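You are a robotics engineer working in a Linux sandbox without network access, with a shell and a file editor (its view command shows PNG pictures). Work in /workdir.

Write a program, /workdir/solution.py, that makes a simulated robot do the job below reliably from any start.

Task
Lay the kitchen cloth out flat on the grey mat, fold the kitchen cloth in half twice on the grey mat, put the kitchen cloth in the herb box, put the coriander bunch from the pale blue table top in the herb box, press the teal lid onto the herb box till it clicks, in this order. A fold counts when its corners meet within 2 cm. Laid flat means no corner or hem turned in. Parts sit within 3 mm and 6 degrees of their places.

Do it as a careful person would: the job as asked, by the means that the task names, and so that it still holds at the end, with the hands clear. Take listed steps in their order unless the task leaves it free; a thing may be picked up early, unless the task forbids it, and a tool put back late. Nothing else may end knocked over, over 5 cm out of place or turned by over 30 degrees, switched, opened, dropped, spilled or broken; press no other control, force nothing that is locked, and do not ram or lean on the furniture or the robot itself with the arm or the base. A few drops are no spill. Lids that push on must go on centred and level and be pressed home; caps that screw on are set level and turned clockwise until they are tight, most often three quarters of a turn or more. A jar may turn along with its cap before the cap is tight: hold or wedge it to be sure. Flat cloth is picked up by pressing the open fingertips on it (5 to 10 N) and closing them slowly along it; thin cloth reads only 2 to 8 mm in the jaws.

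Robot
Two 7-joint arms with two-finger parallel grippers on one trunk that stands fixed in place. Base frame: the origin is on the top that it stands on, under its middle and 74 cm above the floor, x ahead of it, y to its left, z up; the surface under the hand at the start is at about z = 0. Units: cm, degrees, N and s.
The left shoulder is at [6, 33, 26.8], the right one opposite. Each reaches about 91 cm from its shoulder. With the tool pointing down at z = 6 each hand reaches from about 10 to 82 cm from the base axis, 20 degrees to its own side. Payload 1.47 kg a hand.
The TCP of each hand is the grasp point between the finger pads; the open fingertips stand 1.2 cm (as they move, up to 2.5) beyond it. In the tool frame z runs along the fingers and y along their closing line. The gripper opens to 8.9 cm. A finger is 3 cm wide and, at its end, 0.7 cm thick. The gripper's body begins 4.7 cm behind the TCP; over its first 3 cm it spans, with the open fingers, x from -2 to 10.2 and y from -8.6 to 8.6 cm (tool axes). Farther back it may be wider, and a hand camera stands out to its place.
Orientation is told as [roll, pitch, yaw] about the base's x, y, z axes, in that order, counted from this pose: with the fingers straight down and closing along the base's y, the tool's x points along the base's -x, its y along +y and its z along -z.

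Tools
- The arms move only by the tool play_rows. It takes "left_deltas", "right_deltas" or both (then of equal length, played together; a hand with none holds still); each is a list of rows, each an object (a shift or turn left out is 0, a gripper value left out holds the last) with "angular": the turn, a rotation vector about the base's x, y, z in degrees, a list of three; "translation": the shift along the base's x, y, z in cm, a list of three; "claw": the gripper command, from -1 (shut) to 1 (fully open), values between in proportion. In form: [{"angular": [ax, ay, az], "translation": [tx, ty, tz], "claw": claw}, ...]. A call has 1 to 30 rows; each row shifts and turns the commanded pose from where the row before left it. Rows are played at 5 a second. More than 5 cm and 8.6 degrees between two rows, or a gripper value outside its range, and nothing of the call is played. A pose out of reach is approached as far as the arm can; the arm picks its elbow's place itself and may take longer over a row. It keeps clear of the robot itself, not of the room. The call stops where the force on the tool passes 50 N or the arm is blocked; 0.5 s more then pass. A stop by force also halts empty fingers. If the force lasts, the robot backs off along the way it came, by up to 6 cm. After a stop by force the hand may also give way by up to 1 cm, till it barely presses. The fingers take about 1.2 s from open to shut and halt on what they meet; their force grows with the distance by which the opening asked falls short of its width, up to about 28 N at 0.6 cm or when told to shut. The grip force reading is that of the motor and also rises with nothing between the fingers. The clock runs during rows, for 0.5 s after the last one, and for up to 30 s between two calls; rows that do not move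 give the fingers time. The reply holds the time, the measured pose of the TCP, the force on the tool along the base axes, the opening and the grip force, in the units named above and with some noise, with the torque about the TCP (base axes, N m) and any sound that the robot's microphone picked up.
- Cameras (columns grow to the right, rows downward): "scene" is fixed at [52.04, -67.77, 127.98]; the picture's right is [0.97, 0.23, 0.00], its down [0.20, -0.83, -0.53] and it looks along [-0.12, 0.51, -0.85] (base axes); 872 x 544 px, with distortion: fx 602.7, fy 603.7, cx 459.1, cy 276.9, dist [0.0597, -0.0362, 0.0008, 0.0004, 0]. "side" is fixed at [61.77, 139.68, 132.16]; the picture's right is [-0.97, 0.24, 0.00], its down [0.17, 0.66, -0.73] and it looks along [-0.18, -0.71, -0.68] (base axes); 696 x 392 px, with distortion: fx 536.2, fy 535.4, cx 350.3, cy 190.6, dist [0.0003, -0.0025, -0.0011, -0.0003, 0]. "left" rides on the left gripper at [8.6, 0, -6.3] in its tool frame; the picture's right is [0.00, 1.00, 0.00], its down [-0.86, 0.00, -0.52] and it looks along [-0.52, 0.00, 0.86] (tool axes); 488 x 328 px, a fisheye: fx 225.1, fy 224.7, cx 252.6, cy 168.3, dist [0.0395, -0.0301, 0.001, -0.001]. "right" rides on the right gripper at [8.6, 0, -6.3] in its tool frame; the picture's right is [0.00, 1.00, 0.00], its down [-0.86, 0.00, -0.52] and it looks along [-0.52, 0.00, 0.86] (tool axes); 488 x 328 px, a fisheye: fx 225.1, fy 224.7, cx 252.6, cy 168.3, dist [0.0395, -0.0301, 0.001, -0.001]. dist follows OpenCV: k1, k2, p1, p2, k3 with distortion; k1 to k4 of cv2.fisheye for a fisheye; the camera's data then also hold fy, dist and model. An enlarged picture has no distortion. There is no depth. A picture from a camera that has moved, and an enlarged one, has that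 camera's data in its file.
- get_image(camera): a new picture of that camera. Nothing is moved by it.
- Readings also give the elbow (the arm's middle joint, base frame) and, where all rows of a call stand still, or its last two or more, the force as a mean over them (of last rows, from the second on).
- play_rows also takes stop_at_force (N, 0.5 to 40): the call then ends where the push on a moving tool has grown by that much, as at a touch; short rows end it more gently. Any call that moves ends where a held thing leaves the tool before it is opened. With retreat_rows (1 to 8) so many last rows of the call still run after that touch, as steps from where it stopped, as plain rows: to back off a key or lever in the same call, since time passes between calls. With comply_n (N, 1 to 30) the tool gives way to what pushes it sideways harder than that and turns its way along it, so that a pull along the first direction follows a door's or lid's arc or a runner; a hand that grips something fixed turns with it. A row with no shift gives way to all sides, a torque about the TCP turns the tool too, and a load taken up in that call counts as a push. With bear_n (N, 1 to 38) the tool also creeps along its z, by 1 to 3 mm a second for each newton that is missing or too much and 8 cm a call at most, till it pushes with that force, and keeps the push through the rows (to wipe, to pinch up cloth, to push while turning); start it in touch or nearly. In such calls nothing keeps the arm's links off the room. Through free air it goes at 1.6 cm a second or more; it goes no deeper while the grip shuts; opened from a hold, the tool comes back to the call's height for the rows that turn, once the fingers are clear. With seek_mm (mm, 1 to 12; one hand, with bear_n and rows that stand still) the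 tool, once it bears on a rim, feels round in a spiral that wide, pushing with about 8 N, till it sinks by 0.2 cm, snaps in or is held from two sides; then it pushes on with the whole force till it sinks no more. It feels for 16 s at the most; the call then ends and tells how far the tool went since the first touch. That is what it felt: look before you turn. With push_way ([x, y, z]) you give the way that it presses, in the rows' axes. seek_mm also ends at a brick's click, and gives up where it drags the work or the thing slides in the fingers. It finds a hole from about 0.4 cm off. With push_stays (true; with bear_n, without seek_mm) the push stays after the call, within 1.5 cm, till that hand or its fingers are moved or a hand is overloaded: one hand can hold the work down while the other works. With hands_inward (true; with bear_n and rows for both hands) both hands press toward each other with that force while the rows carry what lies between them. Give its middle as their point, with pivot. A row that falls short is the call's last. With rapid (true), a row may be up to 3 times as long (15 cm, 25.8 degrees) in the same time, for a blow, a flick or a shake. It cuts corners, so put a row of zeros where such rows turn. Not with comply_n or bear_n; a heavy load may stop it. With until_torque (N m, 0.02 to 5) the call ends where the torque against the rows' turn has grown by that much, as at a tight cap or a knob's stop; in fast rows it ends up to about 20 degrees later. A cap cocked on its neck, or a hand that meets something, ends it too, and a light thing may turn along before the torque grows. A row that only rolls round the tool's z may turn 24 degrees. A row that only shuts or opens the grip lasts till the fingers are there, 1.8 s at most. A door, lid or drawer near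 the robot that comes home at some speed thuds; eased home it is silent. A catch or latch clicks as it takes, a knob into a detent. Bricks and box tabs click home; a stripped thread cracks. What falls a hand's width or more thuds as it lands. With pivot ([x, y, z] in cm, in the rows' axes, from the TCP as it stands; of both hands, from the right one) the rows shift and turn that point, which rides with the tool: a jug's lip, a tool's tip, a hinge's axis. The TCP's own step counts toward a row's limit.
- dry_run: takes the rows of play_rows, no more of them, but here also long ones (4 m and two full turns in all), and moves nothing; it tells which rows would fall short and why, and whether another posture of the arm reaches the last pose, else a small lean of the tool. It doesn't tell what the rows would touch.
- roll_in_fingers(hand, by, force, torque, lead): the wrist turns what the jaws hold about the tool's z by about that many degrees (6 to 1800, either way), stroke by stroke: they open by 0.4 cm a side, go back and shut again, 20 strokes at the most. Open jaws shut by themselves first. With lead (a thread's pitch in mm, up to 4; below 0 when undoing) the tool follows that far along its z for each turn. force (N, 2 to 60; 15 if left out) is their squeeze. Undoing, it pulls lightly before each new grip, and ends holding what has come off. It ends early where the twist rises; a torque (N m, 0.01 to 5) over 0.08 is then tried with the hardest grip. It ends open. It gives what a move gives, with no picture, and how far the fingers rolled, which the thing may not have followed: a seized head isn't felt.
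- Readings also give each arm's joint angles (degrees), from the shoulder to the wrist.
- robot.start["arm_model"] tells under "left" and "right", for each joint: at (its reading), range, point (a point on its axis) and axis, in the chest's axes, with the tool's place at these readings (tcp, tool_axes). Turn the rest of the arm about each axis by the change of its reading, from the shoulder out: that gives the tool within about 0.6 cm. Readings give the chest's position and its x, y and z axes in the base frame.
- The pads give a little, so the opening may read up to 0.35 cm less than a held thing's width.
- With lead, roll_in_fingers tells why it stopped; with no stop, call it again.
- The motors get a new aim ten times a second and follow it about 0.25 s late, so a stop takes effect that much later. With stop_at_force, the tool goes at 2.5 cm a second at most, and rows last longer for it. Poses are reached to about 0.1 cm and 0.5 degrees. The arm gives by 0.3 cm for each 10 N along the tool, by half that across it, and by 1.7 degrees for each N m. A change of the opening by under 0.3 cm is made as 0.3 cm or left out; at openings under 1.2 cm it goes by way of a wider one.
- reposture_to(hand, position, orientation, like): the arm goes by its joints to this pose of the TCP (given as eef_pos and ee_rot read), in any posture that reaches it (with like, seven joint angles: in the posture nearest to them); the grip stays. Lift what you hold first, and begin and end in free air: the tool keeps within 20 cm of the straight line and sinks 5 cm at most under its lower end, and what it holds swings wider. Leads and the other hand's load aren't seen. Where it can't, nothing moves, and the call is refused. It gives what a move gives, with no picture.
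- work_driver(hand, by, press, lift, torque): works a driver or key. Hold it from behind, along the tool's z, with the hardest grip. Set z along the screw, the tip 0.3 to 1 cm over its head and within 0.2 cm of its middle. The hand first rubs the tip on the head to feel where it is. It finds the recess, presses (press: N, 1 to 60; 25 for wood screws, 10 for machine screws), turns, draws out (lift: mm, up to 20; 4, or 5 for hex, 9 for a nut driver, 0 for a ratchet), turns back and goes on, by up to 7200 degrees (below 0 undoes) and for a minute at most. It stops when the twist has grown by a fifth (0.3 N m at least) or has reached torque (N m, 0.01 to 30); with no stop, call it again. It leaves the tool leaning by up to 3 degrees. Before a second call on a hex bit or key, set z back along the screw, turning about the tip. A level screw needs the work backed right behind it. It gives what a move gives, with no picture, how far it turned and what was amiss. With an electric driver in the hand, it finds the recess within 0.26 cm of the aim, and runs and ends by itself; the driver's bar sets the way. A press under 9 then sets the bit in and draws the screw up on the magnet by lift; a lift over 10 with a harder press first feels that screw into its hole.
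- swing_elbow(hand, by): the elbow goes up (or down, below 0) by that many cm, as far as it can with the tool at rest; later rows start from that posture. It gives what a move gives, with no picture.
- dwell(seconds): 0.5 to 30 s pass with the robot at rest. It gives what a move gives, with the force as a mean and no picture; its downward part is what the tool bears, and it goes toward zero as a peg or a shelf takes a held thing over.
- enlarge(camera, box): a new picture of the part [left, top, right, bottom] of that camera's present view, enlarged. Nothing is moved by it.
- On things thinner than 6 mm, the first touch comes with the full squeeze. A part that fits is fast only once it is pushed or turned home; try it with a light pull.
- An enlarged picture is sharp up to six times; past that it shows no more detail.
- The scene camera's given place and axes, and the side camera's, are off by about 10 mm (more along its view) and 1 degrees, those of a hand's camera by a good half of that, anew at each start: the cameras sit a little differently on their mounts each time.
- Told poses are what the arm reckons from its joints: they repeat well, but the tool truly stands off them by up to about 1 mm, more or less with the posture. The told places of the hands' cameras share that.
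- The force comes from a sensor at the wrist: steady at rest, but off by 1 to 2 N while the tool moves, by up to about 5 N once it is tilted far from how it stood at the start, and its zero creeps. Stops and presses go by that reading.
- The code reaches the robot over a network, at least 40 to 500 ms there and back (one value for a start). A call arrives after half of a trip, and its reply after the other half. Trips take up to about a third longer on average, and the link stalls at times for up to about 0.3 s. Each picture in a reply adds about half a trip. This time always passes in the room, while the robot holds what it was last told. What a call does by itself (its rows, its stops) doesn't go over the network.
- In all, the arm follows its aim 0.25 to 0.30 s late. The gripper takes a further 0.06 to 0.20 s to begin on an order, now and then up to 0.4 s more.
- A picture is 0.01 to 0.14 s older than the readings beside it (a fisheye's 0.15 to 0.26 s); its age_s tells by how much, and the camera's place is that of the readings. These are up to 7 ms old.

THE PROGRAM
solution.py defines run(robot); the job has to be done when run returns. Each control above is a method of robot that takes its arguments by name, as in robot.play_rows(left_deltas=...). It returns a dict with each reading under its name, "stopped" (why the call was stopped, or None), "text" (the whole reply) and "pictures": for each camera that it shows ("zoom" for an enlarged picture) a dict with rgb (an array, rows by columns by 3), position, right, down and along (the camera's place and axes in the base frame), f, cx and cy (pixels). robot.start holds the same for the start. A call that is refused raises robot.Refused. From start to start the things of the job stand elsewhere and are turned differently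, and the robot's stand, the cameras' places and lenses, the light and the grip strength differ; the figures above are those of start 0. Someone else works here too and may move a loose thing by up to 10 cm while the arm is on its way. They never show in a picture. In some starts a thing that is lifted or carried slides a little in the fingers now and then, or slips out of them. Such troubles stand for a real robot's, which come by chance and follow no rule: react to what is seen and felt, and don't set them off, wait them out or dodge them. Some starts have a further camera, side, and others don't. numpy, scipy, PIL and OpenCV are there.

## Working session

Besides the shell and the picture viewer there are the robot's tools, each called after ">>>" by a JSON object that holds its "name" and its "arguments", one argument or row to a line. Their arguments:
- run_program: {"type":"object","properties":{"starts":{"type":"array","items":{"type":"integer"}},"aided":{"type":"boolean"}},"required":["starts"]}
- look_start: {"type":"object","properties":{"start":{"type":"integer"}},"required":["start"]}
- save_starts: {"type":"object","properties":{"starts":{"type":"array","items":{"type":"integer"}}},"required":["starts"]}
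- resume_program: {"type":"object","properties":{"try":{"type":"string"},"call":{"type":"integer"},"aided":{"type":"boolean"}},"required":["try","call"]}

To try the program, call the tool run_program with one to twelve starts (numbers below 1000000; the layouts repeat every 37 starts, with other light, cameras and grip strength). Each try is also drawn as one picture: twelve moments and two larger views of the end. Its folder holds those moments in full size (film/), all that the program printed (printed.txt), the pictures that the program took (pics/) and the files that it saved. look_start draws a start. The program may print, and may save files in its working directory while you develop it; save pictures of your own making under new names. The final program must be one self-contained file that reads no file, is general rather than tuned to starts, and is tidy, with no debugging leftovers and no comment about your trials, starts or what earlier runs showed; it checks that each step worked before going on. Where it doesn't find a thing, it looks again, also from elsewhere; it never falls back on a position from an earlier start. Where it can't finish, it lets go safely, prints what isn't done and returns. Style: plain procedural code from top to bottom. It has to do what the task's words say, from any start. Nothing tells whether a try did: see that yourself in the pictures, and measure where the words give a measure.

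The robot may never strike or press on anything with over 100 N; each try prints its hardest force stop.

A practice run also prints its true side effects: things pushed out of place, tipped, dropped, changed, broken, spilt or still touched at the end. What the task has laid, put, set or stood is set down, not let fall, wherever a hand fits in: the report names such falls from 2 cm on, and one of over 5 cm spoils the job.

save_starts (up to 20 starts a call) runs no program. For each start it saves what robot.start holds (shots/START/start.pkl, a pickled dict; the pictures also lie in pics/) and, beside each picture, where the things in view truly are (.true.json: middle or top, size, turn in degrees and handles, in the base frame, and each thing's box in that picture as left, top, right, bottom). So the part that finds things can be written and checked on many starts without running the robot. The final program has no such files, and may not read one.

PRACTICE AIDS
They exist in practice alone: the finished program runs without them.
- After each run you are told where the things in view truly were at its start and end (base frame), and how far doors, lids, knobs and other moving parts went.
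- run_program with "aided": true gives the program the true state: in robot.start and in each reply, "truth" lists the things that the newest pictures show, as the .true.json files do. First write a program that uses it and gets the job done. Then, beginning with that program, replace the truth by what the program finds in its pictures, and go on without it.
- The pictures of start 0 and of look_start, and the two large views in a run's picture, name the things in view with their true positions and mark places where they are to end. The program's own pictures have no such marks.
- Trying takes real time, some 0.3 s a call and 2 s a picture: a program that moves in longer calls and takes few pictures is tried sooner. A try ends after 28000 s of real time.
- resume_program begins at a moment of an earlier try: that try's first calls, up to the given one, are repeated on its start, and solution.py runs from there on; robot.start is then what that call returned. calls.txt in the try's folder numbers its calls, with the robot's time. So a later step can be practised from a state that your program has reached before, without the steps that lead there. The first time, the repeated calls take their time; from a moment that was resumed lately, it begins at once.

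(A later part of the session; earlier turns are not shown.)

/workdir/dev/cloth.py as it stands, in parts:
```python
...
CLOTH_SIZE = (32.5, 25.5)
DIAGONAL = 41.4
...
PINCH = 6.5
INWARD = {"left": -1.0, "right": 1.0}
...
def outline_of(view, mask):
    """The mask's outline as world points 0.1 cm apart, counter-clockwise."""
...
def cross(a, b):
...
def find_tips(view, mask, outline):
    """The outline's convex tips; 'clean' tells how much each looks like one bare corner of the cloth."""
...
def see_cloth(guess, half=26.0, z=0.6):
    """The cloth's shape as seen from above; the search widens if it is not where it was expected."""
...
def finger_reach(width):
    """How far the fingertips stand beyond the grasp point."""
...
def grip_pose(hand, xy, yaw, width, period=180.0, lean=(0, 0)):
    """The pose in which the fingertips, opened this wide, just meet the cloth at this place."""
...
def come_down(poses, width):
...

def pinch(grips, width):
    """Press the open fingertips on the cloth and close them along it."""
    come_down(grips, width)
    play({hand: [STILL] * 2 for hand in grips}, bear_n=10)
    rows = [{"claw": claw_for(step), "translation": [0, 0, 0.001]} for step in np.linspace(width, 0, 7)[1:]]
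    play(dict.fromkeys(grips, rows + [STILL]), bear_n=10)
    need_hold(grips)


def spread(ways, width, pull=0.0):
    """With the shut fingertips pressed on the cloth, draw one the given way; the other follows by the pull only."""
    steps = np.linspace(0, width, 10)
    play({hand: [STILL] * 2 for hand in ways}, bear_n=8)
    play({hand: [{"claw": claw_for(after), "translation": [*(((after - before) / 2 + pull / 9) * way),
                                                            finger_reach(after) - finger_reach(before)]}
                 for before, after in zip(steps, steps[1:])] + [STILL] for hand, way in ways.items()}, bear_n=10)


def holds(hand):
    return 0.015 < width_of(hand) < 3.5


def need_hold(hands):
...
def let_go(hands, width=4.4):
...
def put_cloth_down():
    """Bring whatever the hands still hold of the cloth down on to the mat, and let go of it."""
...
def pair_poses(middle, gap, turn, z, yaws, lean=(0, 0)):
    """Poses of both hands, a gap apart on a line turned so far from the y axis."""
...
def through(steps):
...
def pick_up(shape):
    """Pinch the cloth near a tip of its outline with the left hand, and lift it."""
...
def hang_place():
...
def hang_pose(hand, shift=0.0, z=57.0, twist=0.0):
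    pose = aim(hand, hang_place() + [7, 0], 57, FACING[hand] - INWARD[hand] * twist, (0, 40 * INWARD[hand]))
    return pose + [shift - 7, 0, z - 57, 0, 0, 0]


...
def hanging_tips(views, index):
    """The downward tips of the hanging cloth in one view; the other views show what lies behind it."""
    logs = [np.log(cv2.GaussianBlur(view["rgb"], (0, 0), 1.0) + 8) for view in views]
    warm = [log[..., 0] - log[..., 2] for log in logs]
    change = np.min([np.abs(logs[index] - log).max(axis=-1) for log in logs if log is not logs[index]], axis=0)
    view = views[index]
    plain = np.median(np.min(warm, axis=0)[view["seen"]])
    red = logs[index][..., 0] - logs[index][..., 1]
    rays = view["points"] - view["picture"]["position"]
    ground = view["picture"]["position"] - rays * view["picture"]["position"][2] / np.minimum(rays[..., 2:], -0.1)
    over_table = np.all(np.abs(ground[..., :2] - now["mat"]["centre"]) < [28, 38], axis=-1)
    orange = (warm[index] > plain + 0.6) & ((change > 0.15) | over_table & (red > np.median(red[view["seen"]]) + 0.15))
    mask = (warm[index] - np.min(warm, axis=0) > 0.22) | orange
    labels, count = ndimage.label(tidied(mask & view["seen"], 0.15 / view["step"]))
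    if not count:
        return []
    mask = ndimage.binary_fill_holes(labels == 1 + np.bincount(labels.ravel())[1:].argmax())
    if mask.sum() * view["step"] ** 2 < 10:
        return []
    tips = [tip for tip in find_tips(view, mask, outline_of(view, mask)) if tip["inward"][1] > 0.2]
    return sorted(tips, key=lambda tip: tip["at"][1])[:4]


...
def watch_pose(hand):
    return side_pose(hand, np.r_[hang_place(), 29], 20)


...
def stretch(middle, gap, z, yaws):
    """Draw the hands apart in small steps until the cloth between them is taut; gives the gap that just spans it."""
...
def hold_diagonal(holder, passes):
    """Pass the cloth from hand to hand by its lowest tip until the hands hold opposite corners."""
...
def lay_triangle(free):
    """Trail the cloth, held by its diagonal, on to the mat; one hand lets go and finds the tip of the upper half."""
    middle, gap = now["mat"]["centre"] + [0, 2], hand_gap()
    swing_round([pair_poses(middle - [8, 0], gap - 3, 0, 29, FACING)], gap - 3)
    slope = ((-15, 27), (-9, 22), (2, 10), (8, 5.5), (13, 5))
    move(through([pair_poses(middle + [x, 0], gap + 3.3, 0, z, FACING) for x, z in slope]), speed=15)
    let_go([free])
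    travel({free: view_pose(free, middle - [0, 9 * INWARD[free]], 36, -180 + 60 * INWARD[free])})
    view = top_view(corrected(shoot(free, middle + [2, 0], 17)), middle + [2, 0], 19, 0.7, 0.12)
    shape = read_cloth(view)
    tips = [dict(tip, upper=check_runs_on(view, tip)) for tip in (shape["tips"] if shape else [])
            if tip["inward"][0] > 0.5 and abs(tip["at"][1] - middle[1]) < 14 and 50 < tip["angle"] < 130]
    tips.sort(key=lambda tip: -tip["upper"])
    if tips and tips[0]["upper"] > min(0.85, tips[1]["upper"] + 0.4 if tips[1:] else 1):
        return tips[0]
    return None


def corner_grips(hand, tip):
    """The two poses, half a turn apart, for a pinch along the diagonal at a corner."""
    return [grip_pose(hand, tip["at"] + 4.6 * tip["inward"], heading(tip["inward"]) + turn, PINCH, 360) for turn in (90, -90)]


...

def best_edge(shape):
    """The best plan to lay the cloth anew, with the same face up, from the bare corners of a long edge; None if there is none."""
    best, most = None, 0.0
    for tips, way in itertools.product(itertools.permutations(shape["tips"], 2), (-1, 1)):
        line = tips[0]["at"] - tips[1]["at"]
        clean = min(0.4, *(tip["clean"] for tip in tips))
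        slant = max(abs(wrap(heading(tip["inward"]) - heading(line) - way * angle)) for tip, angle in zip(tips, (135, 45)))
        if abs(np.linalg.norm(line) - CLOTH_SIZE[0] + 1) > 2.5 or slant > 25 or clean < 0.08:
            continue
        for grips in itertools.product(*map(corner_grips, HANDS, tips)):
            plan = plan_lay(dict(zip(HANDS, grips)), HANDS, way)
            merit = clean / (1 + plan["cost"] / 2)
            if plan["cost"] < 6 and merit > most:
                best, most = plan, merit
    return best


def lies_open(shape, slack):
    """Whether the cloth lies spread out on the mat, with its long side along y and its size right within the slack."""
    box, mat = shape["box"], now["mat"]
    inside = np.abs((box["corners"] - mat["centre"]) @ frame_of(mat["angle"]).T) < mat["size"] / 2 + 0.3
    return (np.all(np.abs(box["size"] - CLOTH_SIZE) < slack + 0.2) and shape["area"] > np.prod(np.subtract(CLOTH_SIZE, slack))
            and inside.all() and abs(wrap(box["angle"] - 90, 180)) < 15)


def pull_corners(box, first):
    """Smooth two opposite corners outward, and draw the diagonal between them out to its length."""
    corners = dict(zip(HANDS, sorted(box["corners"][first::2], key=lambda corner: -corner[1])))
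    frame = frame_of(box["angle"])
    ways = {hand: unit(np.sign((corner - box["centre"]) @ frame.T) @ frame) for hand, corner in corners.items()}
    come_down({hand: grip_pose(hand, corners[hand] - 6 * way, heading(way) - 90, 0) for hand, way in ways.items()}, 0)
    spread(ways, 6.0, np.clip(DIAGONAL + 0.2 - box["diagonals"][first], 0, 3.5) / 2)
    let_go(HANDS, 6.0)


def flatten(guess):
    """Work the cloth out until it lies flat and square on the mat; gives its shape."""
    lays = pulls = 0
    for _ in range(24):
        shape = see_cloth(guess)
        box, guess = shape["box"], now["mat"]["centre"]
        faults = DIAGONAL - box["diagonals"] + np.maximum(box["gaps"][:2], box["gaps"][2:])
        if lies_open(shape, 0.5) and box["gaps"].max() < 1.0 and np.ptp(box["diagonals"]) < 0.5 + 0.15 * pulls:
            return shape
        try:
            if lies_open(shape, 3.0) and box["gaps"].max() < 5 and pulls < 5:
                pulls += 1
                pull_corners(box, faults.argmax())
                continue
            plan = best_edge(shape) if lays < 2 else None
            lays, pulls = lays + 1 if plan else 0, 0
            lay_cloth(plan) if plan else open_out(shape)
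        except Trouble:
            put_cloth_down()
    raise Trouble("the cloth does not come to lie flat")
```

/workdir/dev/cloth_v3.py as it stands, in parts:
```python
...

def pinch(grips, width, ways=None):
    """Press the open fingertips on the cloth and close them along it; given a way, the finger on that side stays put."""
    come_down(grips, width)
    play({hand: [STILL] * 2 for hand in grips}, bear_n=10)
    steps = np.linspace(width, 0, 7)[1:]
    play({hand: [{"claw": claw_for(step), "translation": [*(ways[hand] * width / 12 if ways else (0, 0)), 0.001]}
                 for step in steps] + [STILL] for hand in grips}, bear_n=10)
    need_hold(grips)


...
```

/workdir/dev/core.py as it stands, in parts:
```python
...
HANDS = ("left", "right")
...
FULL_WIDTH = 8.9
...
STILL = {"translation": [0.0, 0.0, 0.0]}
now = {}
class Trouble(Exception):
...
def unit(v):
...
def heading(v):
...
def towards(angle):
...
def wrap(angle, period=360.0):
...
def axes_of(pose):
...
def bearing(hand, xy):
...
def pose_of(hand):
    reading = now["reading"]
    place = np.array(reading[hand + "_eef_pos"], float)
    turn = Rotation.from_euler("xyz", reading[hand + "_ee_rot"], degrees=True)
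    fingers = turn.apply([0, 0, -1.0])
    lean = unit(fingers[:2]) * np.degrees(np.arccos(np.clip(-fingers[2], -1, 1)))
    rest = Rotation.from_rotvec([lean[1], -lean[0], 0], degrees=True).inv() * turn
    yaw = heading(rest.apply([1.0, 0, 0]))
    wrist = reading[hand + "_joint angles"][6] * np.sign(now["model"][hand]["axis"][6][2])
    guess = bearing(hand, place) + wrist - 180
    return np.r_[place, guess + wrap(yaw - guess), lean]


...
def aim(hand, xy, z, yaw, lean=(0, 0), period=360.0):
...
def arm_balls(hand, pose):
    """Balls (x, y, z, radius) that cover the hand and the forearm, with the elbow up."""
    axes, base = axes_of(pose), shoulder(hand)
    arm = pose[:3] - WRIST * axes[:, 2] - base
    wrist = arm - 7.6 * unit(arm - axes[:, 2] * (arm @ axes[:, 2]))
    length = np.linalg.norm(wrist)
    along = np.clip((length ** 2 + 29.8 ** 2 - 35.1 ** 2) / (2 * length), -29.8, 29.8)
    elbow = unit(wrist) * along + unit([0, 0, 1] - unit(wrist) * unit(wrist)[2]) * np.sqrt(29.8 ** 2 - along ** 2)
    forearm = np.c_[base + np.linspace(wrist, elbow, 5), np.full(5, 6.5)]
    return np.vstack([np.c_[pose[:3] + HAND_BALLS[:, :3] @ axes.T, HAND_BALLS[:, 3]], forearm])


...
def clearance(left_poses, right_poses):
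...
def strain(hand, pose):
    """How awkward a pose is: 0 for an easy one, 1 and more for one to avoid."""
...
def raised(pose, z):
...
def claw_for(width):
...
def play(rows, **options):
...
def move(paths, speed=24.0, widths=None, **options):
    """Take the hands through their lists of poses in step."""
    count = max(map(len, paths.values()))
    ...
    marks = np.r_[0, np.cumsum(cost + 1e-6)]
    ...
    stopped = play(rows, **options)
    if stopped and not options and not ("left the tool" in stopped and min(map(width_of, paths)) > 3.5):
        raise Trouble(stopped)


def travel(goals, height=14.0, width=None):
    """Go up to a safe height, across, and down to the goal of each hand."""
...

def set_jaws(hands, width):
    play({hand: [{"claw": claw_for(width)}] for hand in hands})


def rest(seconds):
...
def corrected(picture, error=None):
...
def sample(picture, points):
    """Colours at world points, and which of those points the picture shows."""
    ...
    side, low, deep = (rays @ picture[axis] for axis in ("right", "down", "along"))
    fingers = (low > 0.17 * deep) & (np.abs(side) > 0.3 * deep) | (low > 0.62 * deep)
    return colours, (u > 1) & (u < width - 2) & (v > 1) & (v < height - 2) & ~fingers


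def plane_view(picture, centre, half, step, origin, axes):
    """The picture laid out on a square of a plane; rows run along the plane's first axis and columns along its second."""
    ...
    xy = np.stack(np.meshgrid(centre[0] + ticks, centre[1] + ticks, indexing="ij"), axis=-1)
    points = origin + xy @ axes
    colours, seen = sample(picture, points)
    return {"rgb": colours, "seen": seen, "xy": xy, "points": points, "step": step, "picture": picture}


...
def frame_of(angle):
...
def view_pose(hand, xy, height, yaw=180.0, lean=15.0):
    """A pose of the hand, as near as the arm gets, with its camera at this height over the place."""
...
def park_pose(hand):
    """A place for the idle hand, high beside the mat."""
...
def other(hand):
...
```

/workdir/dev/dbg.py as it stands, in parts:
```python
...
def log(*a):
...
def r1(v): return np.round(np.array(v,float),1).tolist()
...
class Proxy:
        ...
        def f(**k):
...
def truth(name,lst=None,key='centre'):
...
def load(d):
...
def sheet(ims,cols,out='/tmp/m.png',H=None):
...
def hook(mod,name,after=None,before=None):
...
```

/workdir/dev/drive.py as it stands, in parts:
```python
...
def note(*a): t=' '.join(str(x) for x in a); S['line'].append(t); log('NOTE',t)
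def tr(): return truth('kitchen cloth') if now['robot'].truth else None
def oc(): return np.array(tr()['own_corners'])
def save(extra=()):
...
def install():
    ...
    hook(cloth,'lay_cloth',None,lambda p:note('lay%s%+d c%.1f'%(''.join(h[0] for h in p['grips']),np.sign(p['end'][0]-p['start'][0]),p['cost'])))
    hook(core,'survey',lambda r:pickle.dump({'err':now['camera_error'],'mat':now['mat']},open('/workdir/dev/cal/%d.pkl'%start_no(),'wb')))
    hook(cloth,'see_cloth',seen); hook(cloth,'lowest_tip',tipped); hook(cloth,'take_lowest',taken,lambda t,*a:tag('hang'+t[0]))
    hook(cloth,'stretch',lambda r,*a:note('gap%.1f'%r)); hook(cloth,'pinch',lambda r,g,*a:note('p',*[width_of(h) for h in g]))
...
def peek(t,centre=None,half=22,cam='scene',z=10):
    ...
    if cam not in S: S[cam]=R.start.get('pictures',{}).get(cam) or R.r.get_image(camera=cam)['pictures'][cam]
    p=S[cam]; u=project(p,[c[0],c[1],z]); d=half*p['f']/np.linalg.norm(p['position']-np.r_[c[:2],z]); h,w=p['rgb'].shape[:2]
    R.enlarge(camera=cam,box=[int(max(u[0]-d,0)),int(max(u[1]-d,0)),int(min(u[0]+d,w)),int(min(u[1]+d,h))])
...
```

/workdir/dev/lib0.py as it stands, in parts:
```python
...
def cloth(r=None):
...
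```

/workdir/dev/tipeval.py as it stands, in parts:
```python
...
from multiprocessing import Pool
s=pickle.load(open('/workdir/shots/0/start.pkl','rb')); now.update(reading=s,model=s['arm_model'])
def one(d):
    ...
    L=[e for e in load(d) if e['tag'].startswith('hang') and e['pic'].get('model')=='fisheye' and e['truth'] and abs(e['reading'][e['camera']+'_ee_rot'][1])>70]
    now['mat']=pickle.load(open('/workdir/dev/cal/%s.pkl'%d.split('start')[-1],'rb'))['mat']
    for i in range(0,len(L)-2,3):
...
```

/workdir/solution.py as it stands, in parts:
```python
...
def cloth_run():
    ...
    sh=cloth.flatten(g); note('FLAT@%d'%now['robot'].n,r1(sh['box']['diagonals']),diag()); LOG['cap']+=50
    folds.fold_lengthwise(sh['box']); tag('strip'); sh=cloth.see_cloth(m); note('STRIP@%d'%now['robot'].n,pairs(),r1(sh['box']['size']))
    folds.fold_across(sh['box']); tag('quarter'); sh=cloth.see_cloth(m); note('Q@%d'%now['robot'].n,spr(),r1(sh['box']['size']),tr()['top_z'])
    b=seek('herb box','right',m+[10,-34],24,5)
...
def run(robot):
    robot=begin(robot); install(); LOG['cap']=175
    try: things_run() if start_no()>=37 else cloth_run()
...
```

```bash
cd /workdir; cat > dev/tipshow.py <<'E'
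import sys; sys.path.insert(0,'/workdir/dev')
from drive import *
s=pickle.load(open('/workdir/shots/0/start.pkl','rb')); now.update(reading=s,model=s['arm_model'])
ims=[]
for a in sys.argv[1:]:
    run,rest_=a.split('/'); st,n=rest_.split(':'); d='/workdir/runs/%s_start%s'%(run,st); L=load(d); i=[e['n'] for e in L].index(int(n)); E=L[i-1:i+2]
    now['mat']=pickle.load(open('/workdir/dev/cal/%s.pkl'%st,'rb'))['mat']; t=E[0]['camera']; now['camera_error']=E[0]['err']
    o,ax=np.r_[hang_place(),0],np.array([axes_of(watch_pose(t))[:,1],[0,0,1]])
    P=[corrected(dict(e['pic'],hand=t)) for e in E]; V=[plane_view(p,[0,30],26,.12,o,ax) for p in P]
    keep=[]; f=cloth.find_tips
    def g(v,m,ol): keep.append(ol); return f(v,m,ol)
    cloth.find_tips=g
    for k,(v,e) in enumerate(zip(V,E)):
        keep.clear(); T=cloth.hanging_tips(V,k); im=np.clip(v['rgb'],0,255).astype(np.uint8)[:,:,::-1].copy(); im[~v['seen']]//=3
        px=lambda p:tuple(int(x) for x in ((np.array(p)-v['xy'][0,0])/.12)[::-1])
        if keep: cv2.polylines(im,[np.array([px(p) for p in keep[0]])],True,(0,255,0),1)
        for q in T: cv2.circle(im,px(q['at']),4,(255,0,255),2)
        c=truth('kitchen cloth',e['truth'])
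        if c:
            for q in np.array(c['own_corners']):
                c0=v['picture']['position']; nrm=np.cross(*ax); w=c0+(q-c0)*((o-c0)@nrm)/((q-c0)@nrm); cv2.circle(im,px((w-o)@ax.T),6,(255,0,0),1)
            if k==1: print(a,[r1(np.array(truth('kitchen cloth',x['truth'])['own_corners'])[np.array(c['own_corners'])[:,2].argmin()]-x['reading'][other(t)+'_eef_pos']) for x in E if truth('kitchen cloth',x['truth'])])
        im=np.ascontiguousarray(np.rot90(im))[130:]; cv2.putText(im,a,(3,14),0,.5,(0,255,255),1); ims.append(im)
    cloth.find_tips=f
sheet(ims,6,H=220)
E
python dev/tipshow.py 098/19:94 098/2:140 098/16:95 098/3:65 098/22:136 098/6:65 096/5:45 096/2:45 098/16:60 096/16:61
```

```text
098/19:94 [[-0.6, -8.7, -35.6], [-0.6, -8.3, -35.6], [-0.8, -8.3, -35.7]]
098/2:140 [[4.6, 4.0, -36.4], [4.3, 4.1, -36.4], [3.8, 4.2, -36.5]]
098/16:95 [[3.1, 10.4, -33.6], [3.7, 10.3, -33.6], [3.3, 9.7, -33.6]]
098/3:65 [[2.4, 7.6, -35.2], [2.9, 7.7, -35.2], [2.7, 7.6, -35.2]]
098/22:136 [[4.9, 4.3, -36.0], [5.0, 4.0, -36.0], [4.9, 4.1, -35.9]]
098/6:65 [[-0.8, 6.2, -36.9], [-0.8, 5.9, -36.9], [-1.2, 6.0, -37.0]]
096/5:45 [[-2.0, 5.3, -37.8], [-1.8, 5.5, -37.8], [-1.5, 5.0, -37.8]]
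096/2:45 [[-1.5, 7.9, -35.0], [-1.3, 7.9, -35.0], [-1.3, 8.1, -35.0]]
098/16:60 [[1.4, -0.5, -24.4], [1.4, -0.5, -24.4], [1.7, -0.2, -24.4]]
096/16:61 [[1.3, -1.7, -32.2], [-0.1, 1.2, -32.3], [1.1, 2.6, -32.1]]
```

View /tmp/m.png

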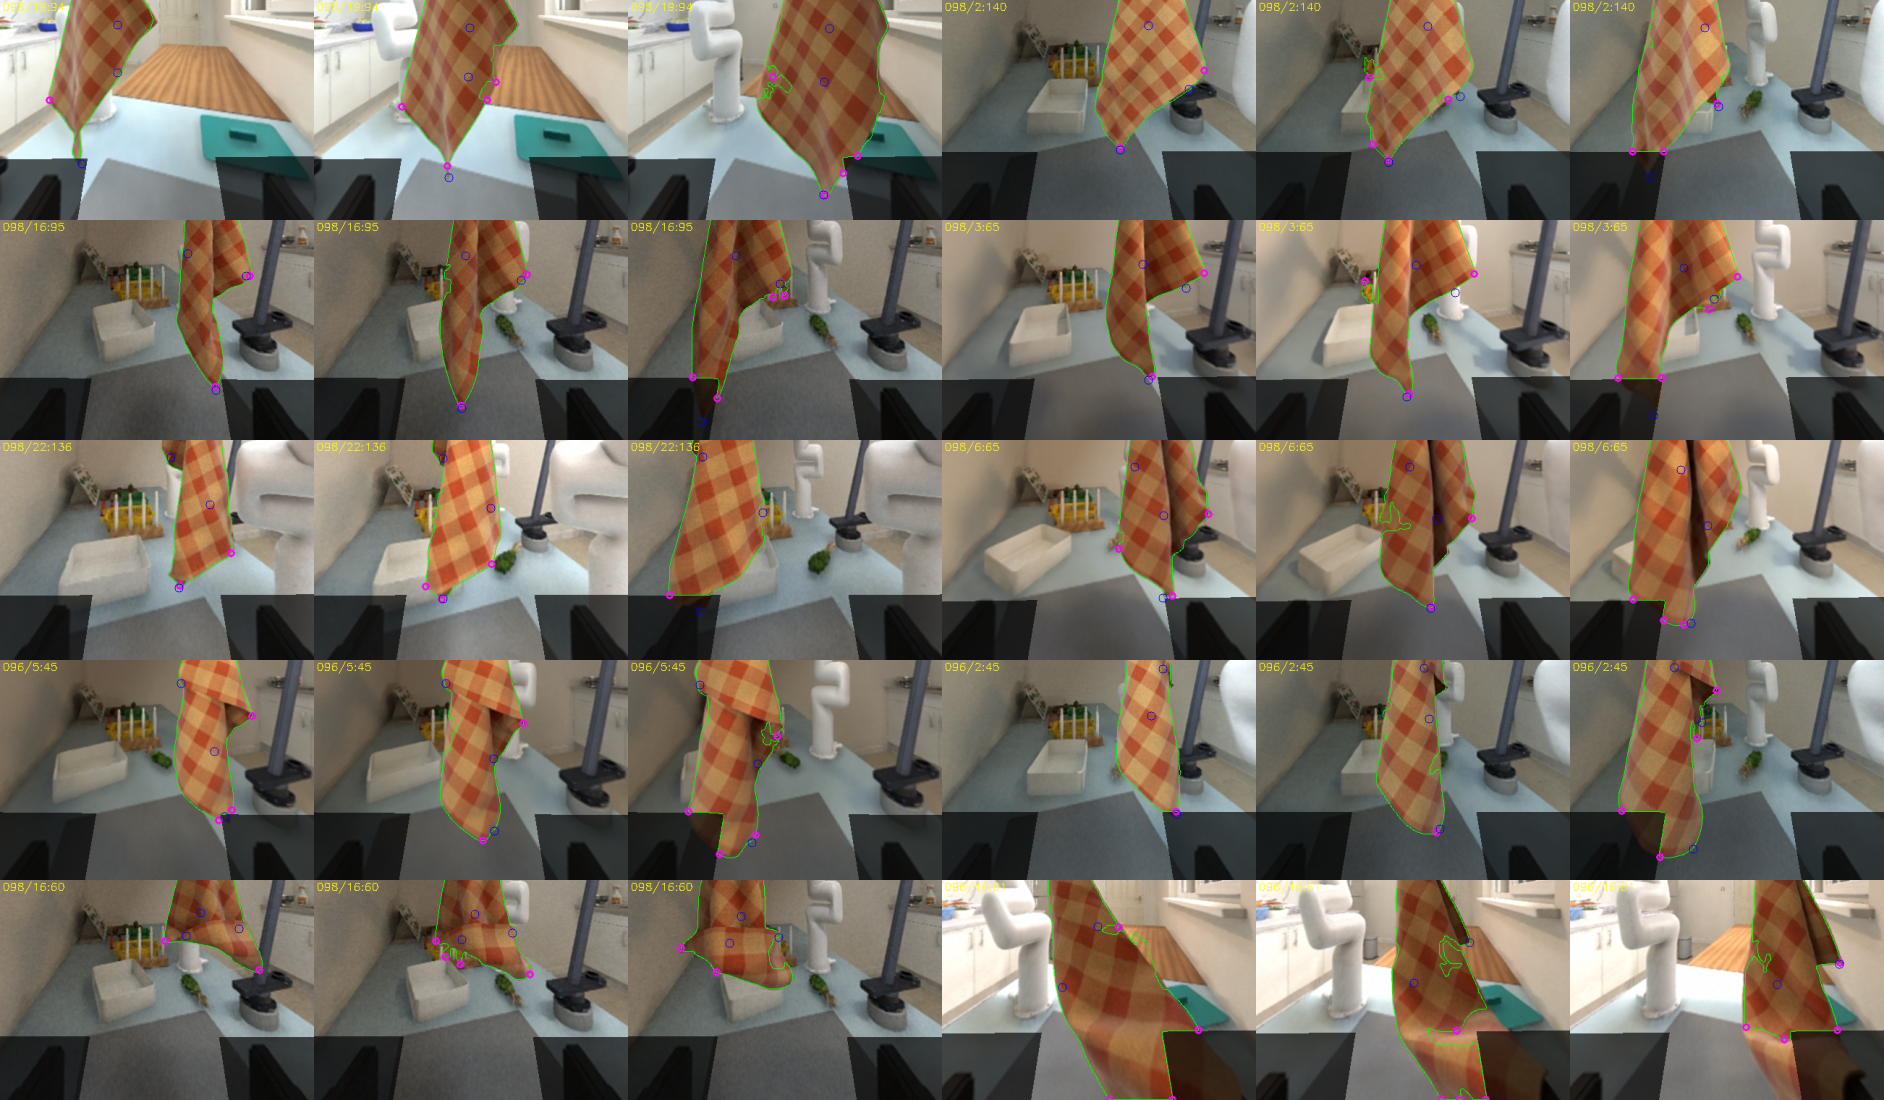

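```bash
cd /workdir; cp dev/cloth_v4.py dev/cloth.py; python - <<'E'
s=open('/workdir/dev/core.py').read()
s=s.replace('''    points = origin + xy @ axes
    colours, seen = sample(picture, points)
    return {"rgb": colours, "seen": seen, "xy": xy, "points": points,''','''    colours, seen = sample(picture, origin + xy @ axes)
    return {"rgb": colours, "seen": seen, "xy": xy,''').replace('(np.abs(side) > 0.3 * deep)','(np.abs(side) > 0.35 * deep)')
open('/workdir/dev/core.py','w').write(s)
s=open('/workdir/dev/cloth.py').read()
def rep(a,b):
    global s
    assert s.count(a)==1,a
    s=s.replace(a,b)
rep('''    pose = aim(hand, hang_place() + [7, 0], 57,''','''    pose = aim(hand, hang_place() + [7, -6 * INWARD[hand]], 57,''')
rep('''    tips = [tip for tip in find_tips(view, mask, outline_of(view, mask)) if tip["inward"][1] > 0.2]
''','''    hidden = view["xy"][~view["seen"]]
    tips = [tip for tip in find_tips(view, mask, outline_of(view, mask))
            if tip["inward"][1] > 0.2 and np.all(np.linalg.norm(hidden - tip["at"], axis=1) > 0.5)]
''')
rep('''np.r_[hang_place(), 29], 20)''','''np.r_[hang_place(), 28], 21)''')
rep('''def pinch(grips, width):
    """Press the open fingertips on the cloth and close them along it."""
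    come_down(grips, width)
    play({hand: [STILL] * 2 for hand in grips}, bear_n=10)
    rows = [{"claw": claw_for(step), "translation": [0, 0, 0.001]} for step in np.linspace(width, 0, 7)[1:]]
    play(dict.fromkeys(grips, rows + [STILL]), bear_n=10)
    need_hold(grips)
''','''def pinch(grips, width, ways=None):
    """Press the open fingertips on the cloth and close them along it; given a way, the finger on that side stays put."""
    shifts = {hand: ways[hand] * width / 2 if ways else np.zeros(2) for hand in grips}
    come_down({hand: grip - np.r_[shifts[hand], 0, 0, 0, 0] for hand, grip in grips.items()}, width)
    play({hand: [STILL] * 2 for hand in grips}, bear_n=10)
    play({hand: [{"claw": claw_for(step), "translation": [*shift / 6, 0.001]} for step in np.linspace(width, 0, 7)[1:]] + [STILL]
          for hand, shift in shifts.items()}, bear_n=10)
    need_hold(grips)
''')
rep('''    travel({free: view_pose(free, middle - [0, 9 * INWARD[free]], 36, -180 + 60 * INWARD[free])})''','''    travel({free: view_pose(free, middle - [0, 9 * INWARD[free]], 36, -180 + 60 * INWARD[free])}, width=FULL_WIDTH)''')
a=s.index('def corner_grips'); b=s.index('def best_edge')
s=s[:a]+'''def corner_grips(hand, place, way):
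    """The two poses, half a turn apart, for a pinch that ends at this place and closes along this way."""
    return [grip_pose(hand, place, heading(way) + turn, PINCH, 360) for turn in (90, -90)]


def plan_lay(grips, ways, way):
    """How to hang the cloth from a long edge and trail it over the mat, this way along x; hands with ways are yet to pinch."""
    middle, line = now["mat"]["centre"] + [2, 0], grips["left"][:2] - grips["right"][:2]
    centre, turn = grips["right"][:2] + line / 2, wrap(heading(line) - 90)
    gap = min(np.linalg.norm(line) - 0.5, CLOTH_SIZE[0] - 8)
    start, end = middle + [-0.5 - 20.5 * way, 0], middle + [8.5 * way, 0]
    yaws = {hand: grips[hand][3] - turn * (hand in ways) for hand in HANDS}
    lift = [{hand: aim(hand, centre + share * (start - centre) - INWARD[hand] * gap / 2 * towards(90 + turn * (1 - share)),
                       z, yaws[hand] + (1 - share) * (grips[hand][3] - yaws[hand]), (1 - share) * grips[hand][4:])
             for hand in HANDS} for share, z in ((0.05, 10), (0.3, 18), (0.5, 23), (0.75, 26), (1, 27))]
    paths = through([grips, *lift, pair_poses(end, gap, 0, 3, yaws)])
    cost = abs(turn) / 150 + sum(strain(hand, path[0]) + 0.5 * strain(hand, path[-1]) for hand, path in paths.items())
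    jump = max(np.abs(np.diff(path, axis=0)[:, 3]).max() for path in paths.values())
    if jump > 120 or clearance(*paths.values()) < 0:
        cost = np.inf
    return {"grips": {hand: grips[hand] for hand in ways}, "ways": ways, "lift": lift, "yaws": yaws, "start": start,
            "end": end, "gap": gap, "cost": cost, "turn": turn}


def lay_cloth(plan):
    """Pinch up, hang and trail the cloth; the fingers open along the pinched corners, which smooths them out again."""
    start, end, yaws = plan["start"], plan["end"], plan["yaws"]
    way = unit(end - start)
    pinch(plan["grips"], PINCH, plan["ways"])
    move(through(plan["lift"]), speed=15)
    gap = stretch(start, plan["gap"], 27, yaws)
    slope = ((start + 5 * way, 22), (end - 7 * way, 7), (end - 3 * way, 4.6))
    steps = [pair_poses(place, gap, 0, z, yaws) for place, z in slope]
    outward = {hand: -inward @ frame_of(-plan["turn"]) for hand, inward in plan["ways"].items()}
    landings = {hand: grip_pose(hand, end - [0, INWARD[hand] * gap / 2] + (hand not in outward) * 2 * way, yaws[hand], 0, 360)
                for hand in HANDS}
    move(through(steps + [landings]), speed=15)
    spread(outward, PINCH + 1)
    let_go(HANDS, PINCH + 1)


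def open_out(shape):
    """Get the corners of a long edge of the heap into the hands, by way of its diagonal, and lay it out from them."""
    pick_up(shape)
    holder, passes, free = "left", 0, "left"
    for _ in range(5):
        hold_diagonal(holder, passes)
        tip = lay_triangle(free)
        holder, passes, held = other(free), int(tip is not None), pose_of(other(free))
        if tip and (tip["at"][1] - now["mat"]["centre"][1] - 2) * INWARD[free] < 0:
            short, long = (towards(heading(tip["inward"]) + turn * INWARD[free]) for turn in (-45, 45))
            way = unit(short + 0.15 * long)
            plan = min((plan_lay({holder: held, free: grip}, {free: way}, -1)
                        for grip in corner_grips(free, tip["at"] + 0.3 * short + 1.3 * long + PINCH * way, way)),
                       key=lambda plan: plan["cost"])
            if plan["cost"] < 8:
                return lay_cloth(plan)
        move({holder: [raised(held, 22), aim(holder, (held[:2] + 2 * hang_place()) / 3, 46, held[3])], free: [park_pose(free)]})
        free = holder if tip else free
    raise Trouble("no corner of the cloth comes to lie bare")


'''+s[b:]
rep('''        for grips in itertools.product(*map(corner_grips, HANDS, tips)):
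            plan = plan_lay(dict(zip(HANDS, grips)), HANDS, way)
''','''        ways = {hand: tip["inward"] for hand, tip in zip(HANDS, tips)}
        for grips in itertools.product(*(corner_grips(hand, tip["at"] + 7.8 * ways[hand], ways[hand])
                                         for hand, tip in zip(HANDS, tips))):
            plan = plan_lay(dict(zip(HANDS, grips)), ways, way)
''')
rep('''< mat["size"] / 2 + 0.3''','''< mat["size"] / 2 + 0.7''')
a=s.index('def pull_corners')
s=s[:a]+'''def pull_corners(box, first):
    """Smooth two opposite corners outward, and draw the diagonal between them out to its length."""
    frame, grips, ways, widths = frame_of(box["angle"]), {}, {}, {}
    for hand, index in zip(HANDS, sorted((first, first + 2), key=lambda index: -box["corners"][index, 1])):
        corner = box["corners"][index]
        way = ways[hand] = unit(np.sign((corner - box["centre"]) @ frame.T) @ frame)
        widths[hand] = 6.0 if box["gaps"][index] > 0.45 else 0.0
        lean = aim(hand, corner - (5 - widths[hand] / 2) * way, 3, heading(way) - 90)[4:]
        grips[hand] = grip_pose(hand, corner - 6 * way, heading(way) - 90, 0, lean=lean)
    come_down(grips, 0)
    spread(ways, widths, np.clip(DIAGONAL + 0.2 - box["diagonals"][first], 0, 3.5) / 2)
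    let_go(HANDS, None)


def flatten(guess):
    """Work the cloth out until it lies flat and square on the mat; gives its shape."""
    lays = pulls = 0
    for _ in range(24):
        shape = see_cloth(guess)
        box, guess = shape["box"], now["mat"]["centre"]
        faults = DIAGONAL - box["diagonals"] + np.maximum(box["gaps"][:2], box["gaps"][2:])
        if lies_open(shape, 0.5) and box["gaps"].max() < 1.0 and np.ptp(box["diagonals"]) < 1.0 + 0.4 * pulls:
            return shape
        try:
            if lies_open(shape, 2.5) and box["gaps"].max() < 5 - pulls and pulls < 5:
                pulls += 1
                pull_corners(box, faults.argmax())
                continue
            plan = best_edge(shape) if lays < 3 else None
            lays, pulls = lays + 1 if plan else 0, 0
            lay_cloth(plan) if plan else open_out(shape)
        except Trouble:
            put_cloth_down()
    raise Trouble("the cloth does not come to lie flat")
'''
a=s.index('def spread'); b=s.index('def holds')
s=s[:a]+'''def spread(ways, widths, pull=0.0):
    """With the shut fingertips pressed on the cloth, draw one out the given way; the other follows by the pull only."""
    steps = {hand: np.linspace(0, widths[hand], 10) for hand in ways}
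    play({hand: [STILL] * 2 for hand in ways}, bear_n=8)
    play({hand: [{"claw": claw_for(after), "translation": [*(((after - before) / 2 + pull / 9) * way),
                                                            finger_reach(after) - finger_reach(before)]}
                 for before, after in zip(steps[hand], steps[hand][1:])] + [STILL] for hand, way in ways.items()}, bear_n=10)


'''+s[b:]
rep('spread(outward, PINCH + 1)','spread(outward, dict.fromkeys(outward, PINCH + 1))')
rep('''    set_jaws(hands, width)
    move({hand: [backed''','''    if width:
        set_jaws(hands, width)
    move({hand: [backed''')
rep('''"left the tool" in stopped''','') if False else None
open('/workdir/dev/cloth.py','w').write(s)
E
cat > dev/folds.py <<'E'
from cloth import *


def fold_poses(middle, line, gap, z, apart, lean=0.0):
    """Both hands with their fingertips at this height, a gap apart on a line, leaning apart and back from the way they go."""
    poses = {}
    for hand in HANDS:
        place = middle - INWARD[hand] * gap / 2 * towards(line)
        pose = aim(hand, place, z + 2.5, line - 180, INWARD[hand] * apart * towards(line) - lean * towards(line - 90))
        pose[:3] = np.r_[place, z] - finger_reach(0) * axes_of(pose)[:, 2]
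        poses[hand] = pose
    return poses


def plan_fold(centre, line, length, half):
    """Grips at both ends of a fold line, and poses in which the two halves hang and are trailed down on to the mat."""
    mat, gap = now["mat"]["centre"], length - 3.2
    start = np.array([mat[0] - 4.5 - 0.75 * half, mat[1] + np.clip(10 - mat[1], -4, 4)])
    for apart in range(0, 24, 3):
        grips = {hand: grip_pose(hand, centre - INWARD[hand] * gap / 2 * towards(line), line - 180, 4.4, 360,
                                 INWARD[hand] * apart * towards(line)) for hand in HANDS}
        lift = [fold_poses(centre + share * (start - centre), line + share * (90 - line), gap - 0.5, half + rise, apart)
                for share, rise in ((0, -4), (0.1, 3), (0.4, 4), (0.7, 4), (1, 2))]
        slope = ((1, half, 0), (11, half - 2, 0), (half + 6.2, 4.6, 16), (half + 10.2, 1.3, 35))
        down = [fold_poses(start + [run, 0], 90, gap - 0.5, z, apart, lean) for run, z, lean in slope]
        if clearance(*through([grips, *lift, *down]).values()) > 0.5:
            break
    return grips, lift, down


def fold(centre, line, length, half):
    """Pinch up the cloth at both ends of a middle line and lay its two halves one on the other."""
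    grips, lift, down = plan_fold(centre, line, length, half)
    pinch(grips, 4.4)
    move(through(lift), speed=12)
    rest(1)
    need_hold(HANDS)
    move(through(down), speed=14)
    let_go(HANDS, 1.5)
E
cat > /tmp/t.py <<'E'
import sys; sys.path.insert(0,'/workdir/dev')
from drive import *
s=pickle.load(open('/workdir/shots/0/start.pkl','rb')); now.update(reading=s,model=s['arm_model'])
for m in ((36.4,-2),(36.4,8),(31.4,13),(36.4,18),(36.4,28),(36.4,38)):
    m=np.array(m); now['mat']={'centre':m,'angle':90,'size':np.array([39,35.])}
    for c,line,L,h in ((m+[2,0],0,25.5,16.25),(m+[2,0],-8,25.5,16.25),(m+[3,np.clip(10-m[1],-4,4)],0,16.5,12.75)):
        g,l,d=folds.plan_fold(c,line,L,h); P=through([g,*l,*d])
        print(m,line,L,'cl %.1f'%clearance(*P.values()),[r1(g[k]) for k in HANDS],'J7',[r1([min(v),max(v)]) for v in ([p[3]-bearing(k,p)+180 for p in P[k]] for k in HANDS)])
E
python /tmp/t.py
```

```text
[36.4 -2. ] 0 25.5 cl 2.1 [[49.6, -2.0, 2.5, -180.0, -0.0, -0.0], [27.2, -2.0, 2.5, -180.0, 0.0, 0.0]] J7 [[38.8, 145.6], [-55.5, 59.9]]
[36.4 -2. ] -8 25.5 cl 2.2 [[49.5, -3.6, 2.6, -188.0, -3.0, 0.4], [27.3, -0.4, 2.6, -188.0, 3.0, -0.4]] J7 [[32.0, 145.5], [-64.8, 60.0]]
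[36.4 -2. ] 0 16.5 cl 1.1 [[46.5, 2.0, 2.8, -180.0, -12.0, -0.0], [32.3, 2.0, 2.8, -180.0, 12.0, 0.0]] J7 [[37.4, 145.8], [-53.0, 55.4]]
[36.4  8. ] 0 25.5 cl 1.9 [[49.7, 8.0, 2.6, -180.0, -3.0, -0.0], [27.1, 8.0, 2.6, -180.0, 3.0, 0.0]] J7 [[29.8, 131.0], [-62.7, 52.5]]
[36.4  8. ] -8 25.5 cl 0.8 [[49.7, 6.4, 2.7, -188.0, -5.9, 0.8], [27.1, 9.6, 2.7, -188.0, 5.9, -0.8]] J7 [[23.3, 130.7], [-71.6, 52.6]]
[36.4  8. ] 0 16.5 cl 1.2 [[46.6, 10.0, 2.9, -180.0, -15.0, -0.0], [32.2, 10.0, 2.9, -180.0, 15.0, 0.0]] J7 [[29.5, 134.3], [-58.6, 48.5]]
[31.4 13. ] 0 25.5 cl 1.6 [[44.7, 13.0, 2.6, -180.0, -3.0, -0.0], [22.1, 13.0, 2.6, -180.0, 3.0, 0.0]] J7 [[27.3, 143.8], [-70.6, 48.9]]
[31.4 13. ] -8 25.5 cl 0.9 [[44.7, 11.4, 2.7, -188.0, -5.9, 0.8], [22.1, 14.6, 2.7, -188.0, 5.9, -0.8]] J7 [[21.1, 143.5], [-79.2, 49.0]]
[31.4 13. ] 0 16.5 cl 0.5 [[41.7, 10.0, 2.9, -180.0, -18.0, -0.0], [27.1, 10.0, 2.9, -180.0, 18.0, 0.0]] J7 [[32.8, 144.3], [-63.8, 44.9]]
[36.4 18. ] 0 25.5 cl 1.4 [[49.9, 18.0, 2.8, -180.0, -9.0, -0.0], [26.9, 18.0, 2.8, -180.0, 9.0, 0.0]] J7 [[18.9, 119.3], [-67.7, 49.3]]
[36.4 18. ] -8 25.5 cl 1.3 [[49.9, 16.4, 2.8, -188.0, -11.9, 1.7], [26.9, 19.6, 2.8, -188.0, 11.9, -1.7]] J7 [[12.7, 118.9], [-76.3, 49.4]]
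[36.4 18. ] 0 16.5 cl 1.1 [[46.6, 14.0, 2.9, -180.0, -15.0, -0.0], [32.2, 14.0, 2.9, -180.0, 15.0, 0.0]] J7 [[25.1, 126.1], [-60.8, 45.5]]
[36.4 28. ] 0 25.5 cl 1.1 [[50.3, 28.0, 2.9, -180.0, -21.0, -0.0], [26.5, 28.0, 2.9, -180.0, 21.0, 0.0]] J7 [[6.4, 86.2], [-71.4, 42.6]]
[36.4 28. ] -8 25.5 cl -0.8 [[50.2, 26.3, 2.9, -188.0, -20.8, 2.9], [26.6, 29.7, 2.9, -188.0, 20.8, -2.9]] J7 [[0.5, 86.2], [-79.8, 42.6]]
[36.4 28. ] 0 16.5 cl 0.9 [[46.7, 24.0, 2.9, -180.0, -18.0, -0.0], [32.1, 24.0, 2.9, -180.0, 18.0, 0.0]] J7 [[12.5, 96.4], [-65.4, 39.2]]
[36.4 38. ] 0 25.5 cl -1.1 [[50.3, 38.0, 2.9, -180.0, -21.0, -0.0], [26.4, 37.7, 3.4, -180.0, 23.9, 9.6]] J7 [[-6.5, 73.0], [-73.9, 37.0]]
[36.4 38. ] -8 25.5 cl -0.7 [[50.2, 36.3, 2.9, -188.0, -20.8, 2.9], [26.5, 39.1, 3.7, -188.0, 25.6, 13.4]] J7 [[-12.4, 73.0], [-82.1, 37.0]]
[36.4 38. ] 0 16.5 cl -0.4 [[46.8, 34.0, 2.9, -180.0, -21.0, -0.0], [32.0, 33.9, 3.1, -180.0, 22.1, 2.8]] J7 [[-1.4, 78.5], [-68.8, 34.3]]
```

```bash
cd /workdir; python - <<'E'
s=open('/workdir/dev/core.py').read()
s=s.replace('np.full(5, 6.5)','np.full(5, 5.7)')
open('/workdir/dev/core.py','w').write(s)
s=open('/workdir/dev/folds.py').read()
s=s.replace('''def fold(centre, line, length, half):
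    """Pinch up the cloth at both ends of a middle line and lay its two halves one on the other."""
    grips, lift, down = plan_fold(centre, line, length, half)''','''def fold(box):
    """Pinch up the cloth at both ends of its short middle line and lay the two halves one on the other."""
    grips, lift, down = plan_fold(box["centre"], wrap(box["angle"] - 90, 180), box["size"][1], box["size"][0] / 2)''')
open('/workdir/dev/folds.py','w').write(s)
s=open('/workdir/solution.py').read()
s=s.replace("folds.fold_lengthwise(sh['box'])","folds.fold(sh['box'])").replace("folds.fold_across(sh['box'])","folds.fold(sh['box'])").replace("LOG['cap']=175","LOG['cap']=135")
open('/workdir/solution.py','w').write(s)
s=open('/workdir/dev/drive.py').read()
s=s.replace("hook(cloth,'see_cloth',seen);","hook(folds,'plan_fold',lambda r,*a:note('lean%.0f'%np.linalg.norm(r[0]['right'][4:]))); hook(folds,'need_hold',lambda r,h:log('HANG',r1(oc()-(pose_of('left')[:3]+pose_of('right')[:3])/2)) if tr() else None); hook(cloth,'see_cloth',seen);")
open('/workdir/dev/drive.py','w').write(s)
E
python /tmp/t.py | cut -c1-125 | sed -n '1~3p;3~3p'
```

```text
[36.4 -2. ] 0 25.5 cl 2.9 [[49.6, -2.0, 2.5, -180.0, -0.0, -0.0], [27.2, -2.0, 2.5, -180.0, 0.0, 0.0]] J7 [[38.8, 145.6], [-5
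[36.4 -2. ] 0 16.5 cl 1.1 [[46.5, 2.0, 2.8, -180.0, -12.0, -0.0], [32.3, 2.0, 2.8, -180.0, 12.0, 0.0]] J7 [[37.4, 145.8], [-5
[36.4  8. ] 0 25.5 cl 0.7 [[49.6, 8.0, 2.5, -180.0, -0.0, -0.0], [27.2, 8.0, 2.5, -180.0, 0.0, 0.0]] J7 [[29.8, 131.3], [-62.
[36.4  8. ] 0 16.5 cl 1.2 [[46.6, 10.0, 2.9, -180.0, -15.0, -0.0], [32.2, 10.0, 2.9, -180.0, 15.0, 0.0]] J7 [[29.5, 134.3], [
[31.4 13. ] 0 25.5 cl 2.4 [[44.7, 13.0, 2.6, -180.0, -3.0, -0.0], [22.1, 13.0, 2.6, -180.0, 3.0, 0.0]] J7 [[27.3, 143.8], [-7
[31.4 13. ] 0 16.5 cl 0.5 [[41.7, 10.0, 2.9, -180.0, -18.0, -0.0], [27.1, 10.0, 2.9, -180.0, 18.0, 0.0]] J7 [[32.8, 144.3], [
[36.4 18. ] 0 25.5 cl 0.8 [[49.8, 18.0, 2.7, -180.0, -6.0, -0.0], [27.0, 18.0, 2.7, -180.0, 6.0, 0.0]] J7 [[18.9, 119.7], [-6
[36.4 18. ] 0 16.5 cl 1.1 [[46.6, 14.0, 2.9, -180.0, -15.0, -0.0], [32.2, 14.0, 2.9, -180.0, 15.0, 0.0]] J7 [[25.1, 126.1], [
[36.4 28. ] 0 25.5 cl 1.2 [[50.2, 28.0, 2.9, -180.0, -18.0, -0.0], [26.6, 28.0, 2.9, -180.0, 18.0, 0.0]] J7 [[6.4, 86.4], [-7
[36.4 28. ] 0 16.5 cl 1.7 [[46.7, 24.0, 2.9, -180.0, -18.0, -0.0], [32.1, 24.0, 2.9, -180.0, 18.0, 0.0]] J7 [[12.5, 96.4], [-
[36.4 38. ] 0 25.5 cl -0.3 [[50.3, 38.0, 2.9, -180.0, -21.0, -0.0], [26.4, 37.7, 3.4, -180.0, 23.9, 9.6]] J7 [[-6.5, 73.0], [
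[36.4 38. ] 0 16.5 cl 0.4 [[46.8, 34.0, 2.9, -180.0, -21.0, -0.0], [32.0, 33.9, 3.1, -180.0, 22.1, 2.8]] J7 [[-1.4, 78.5], [-
```

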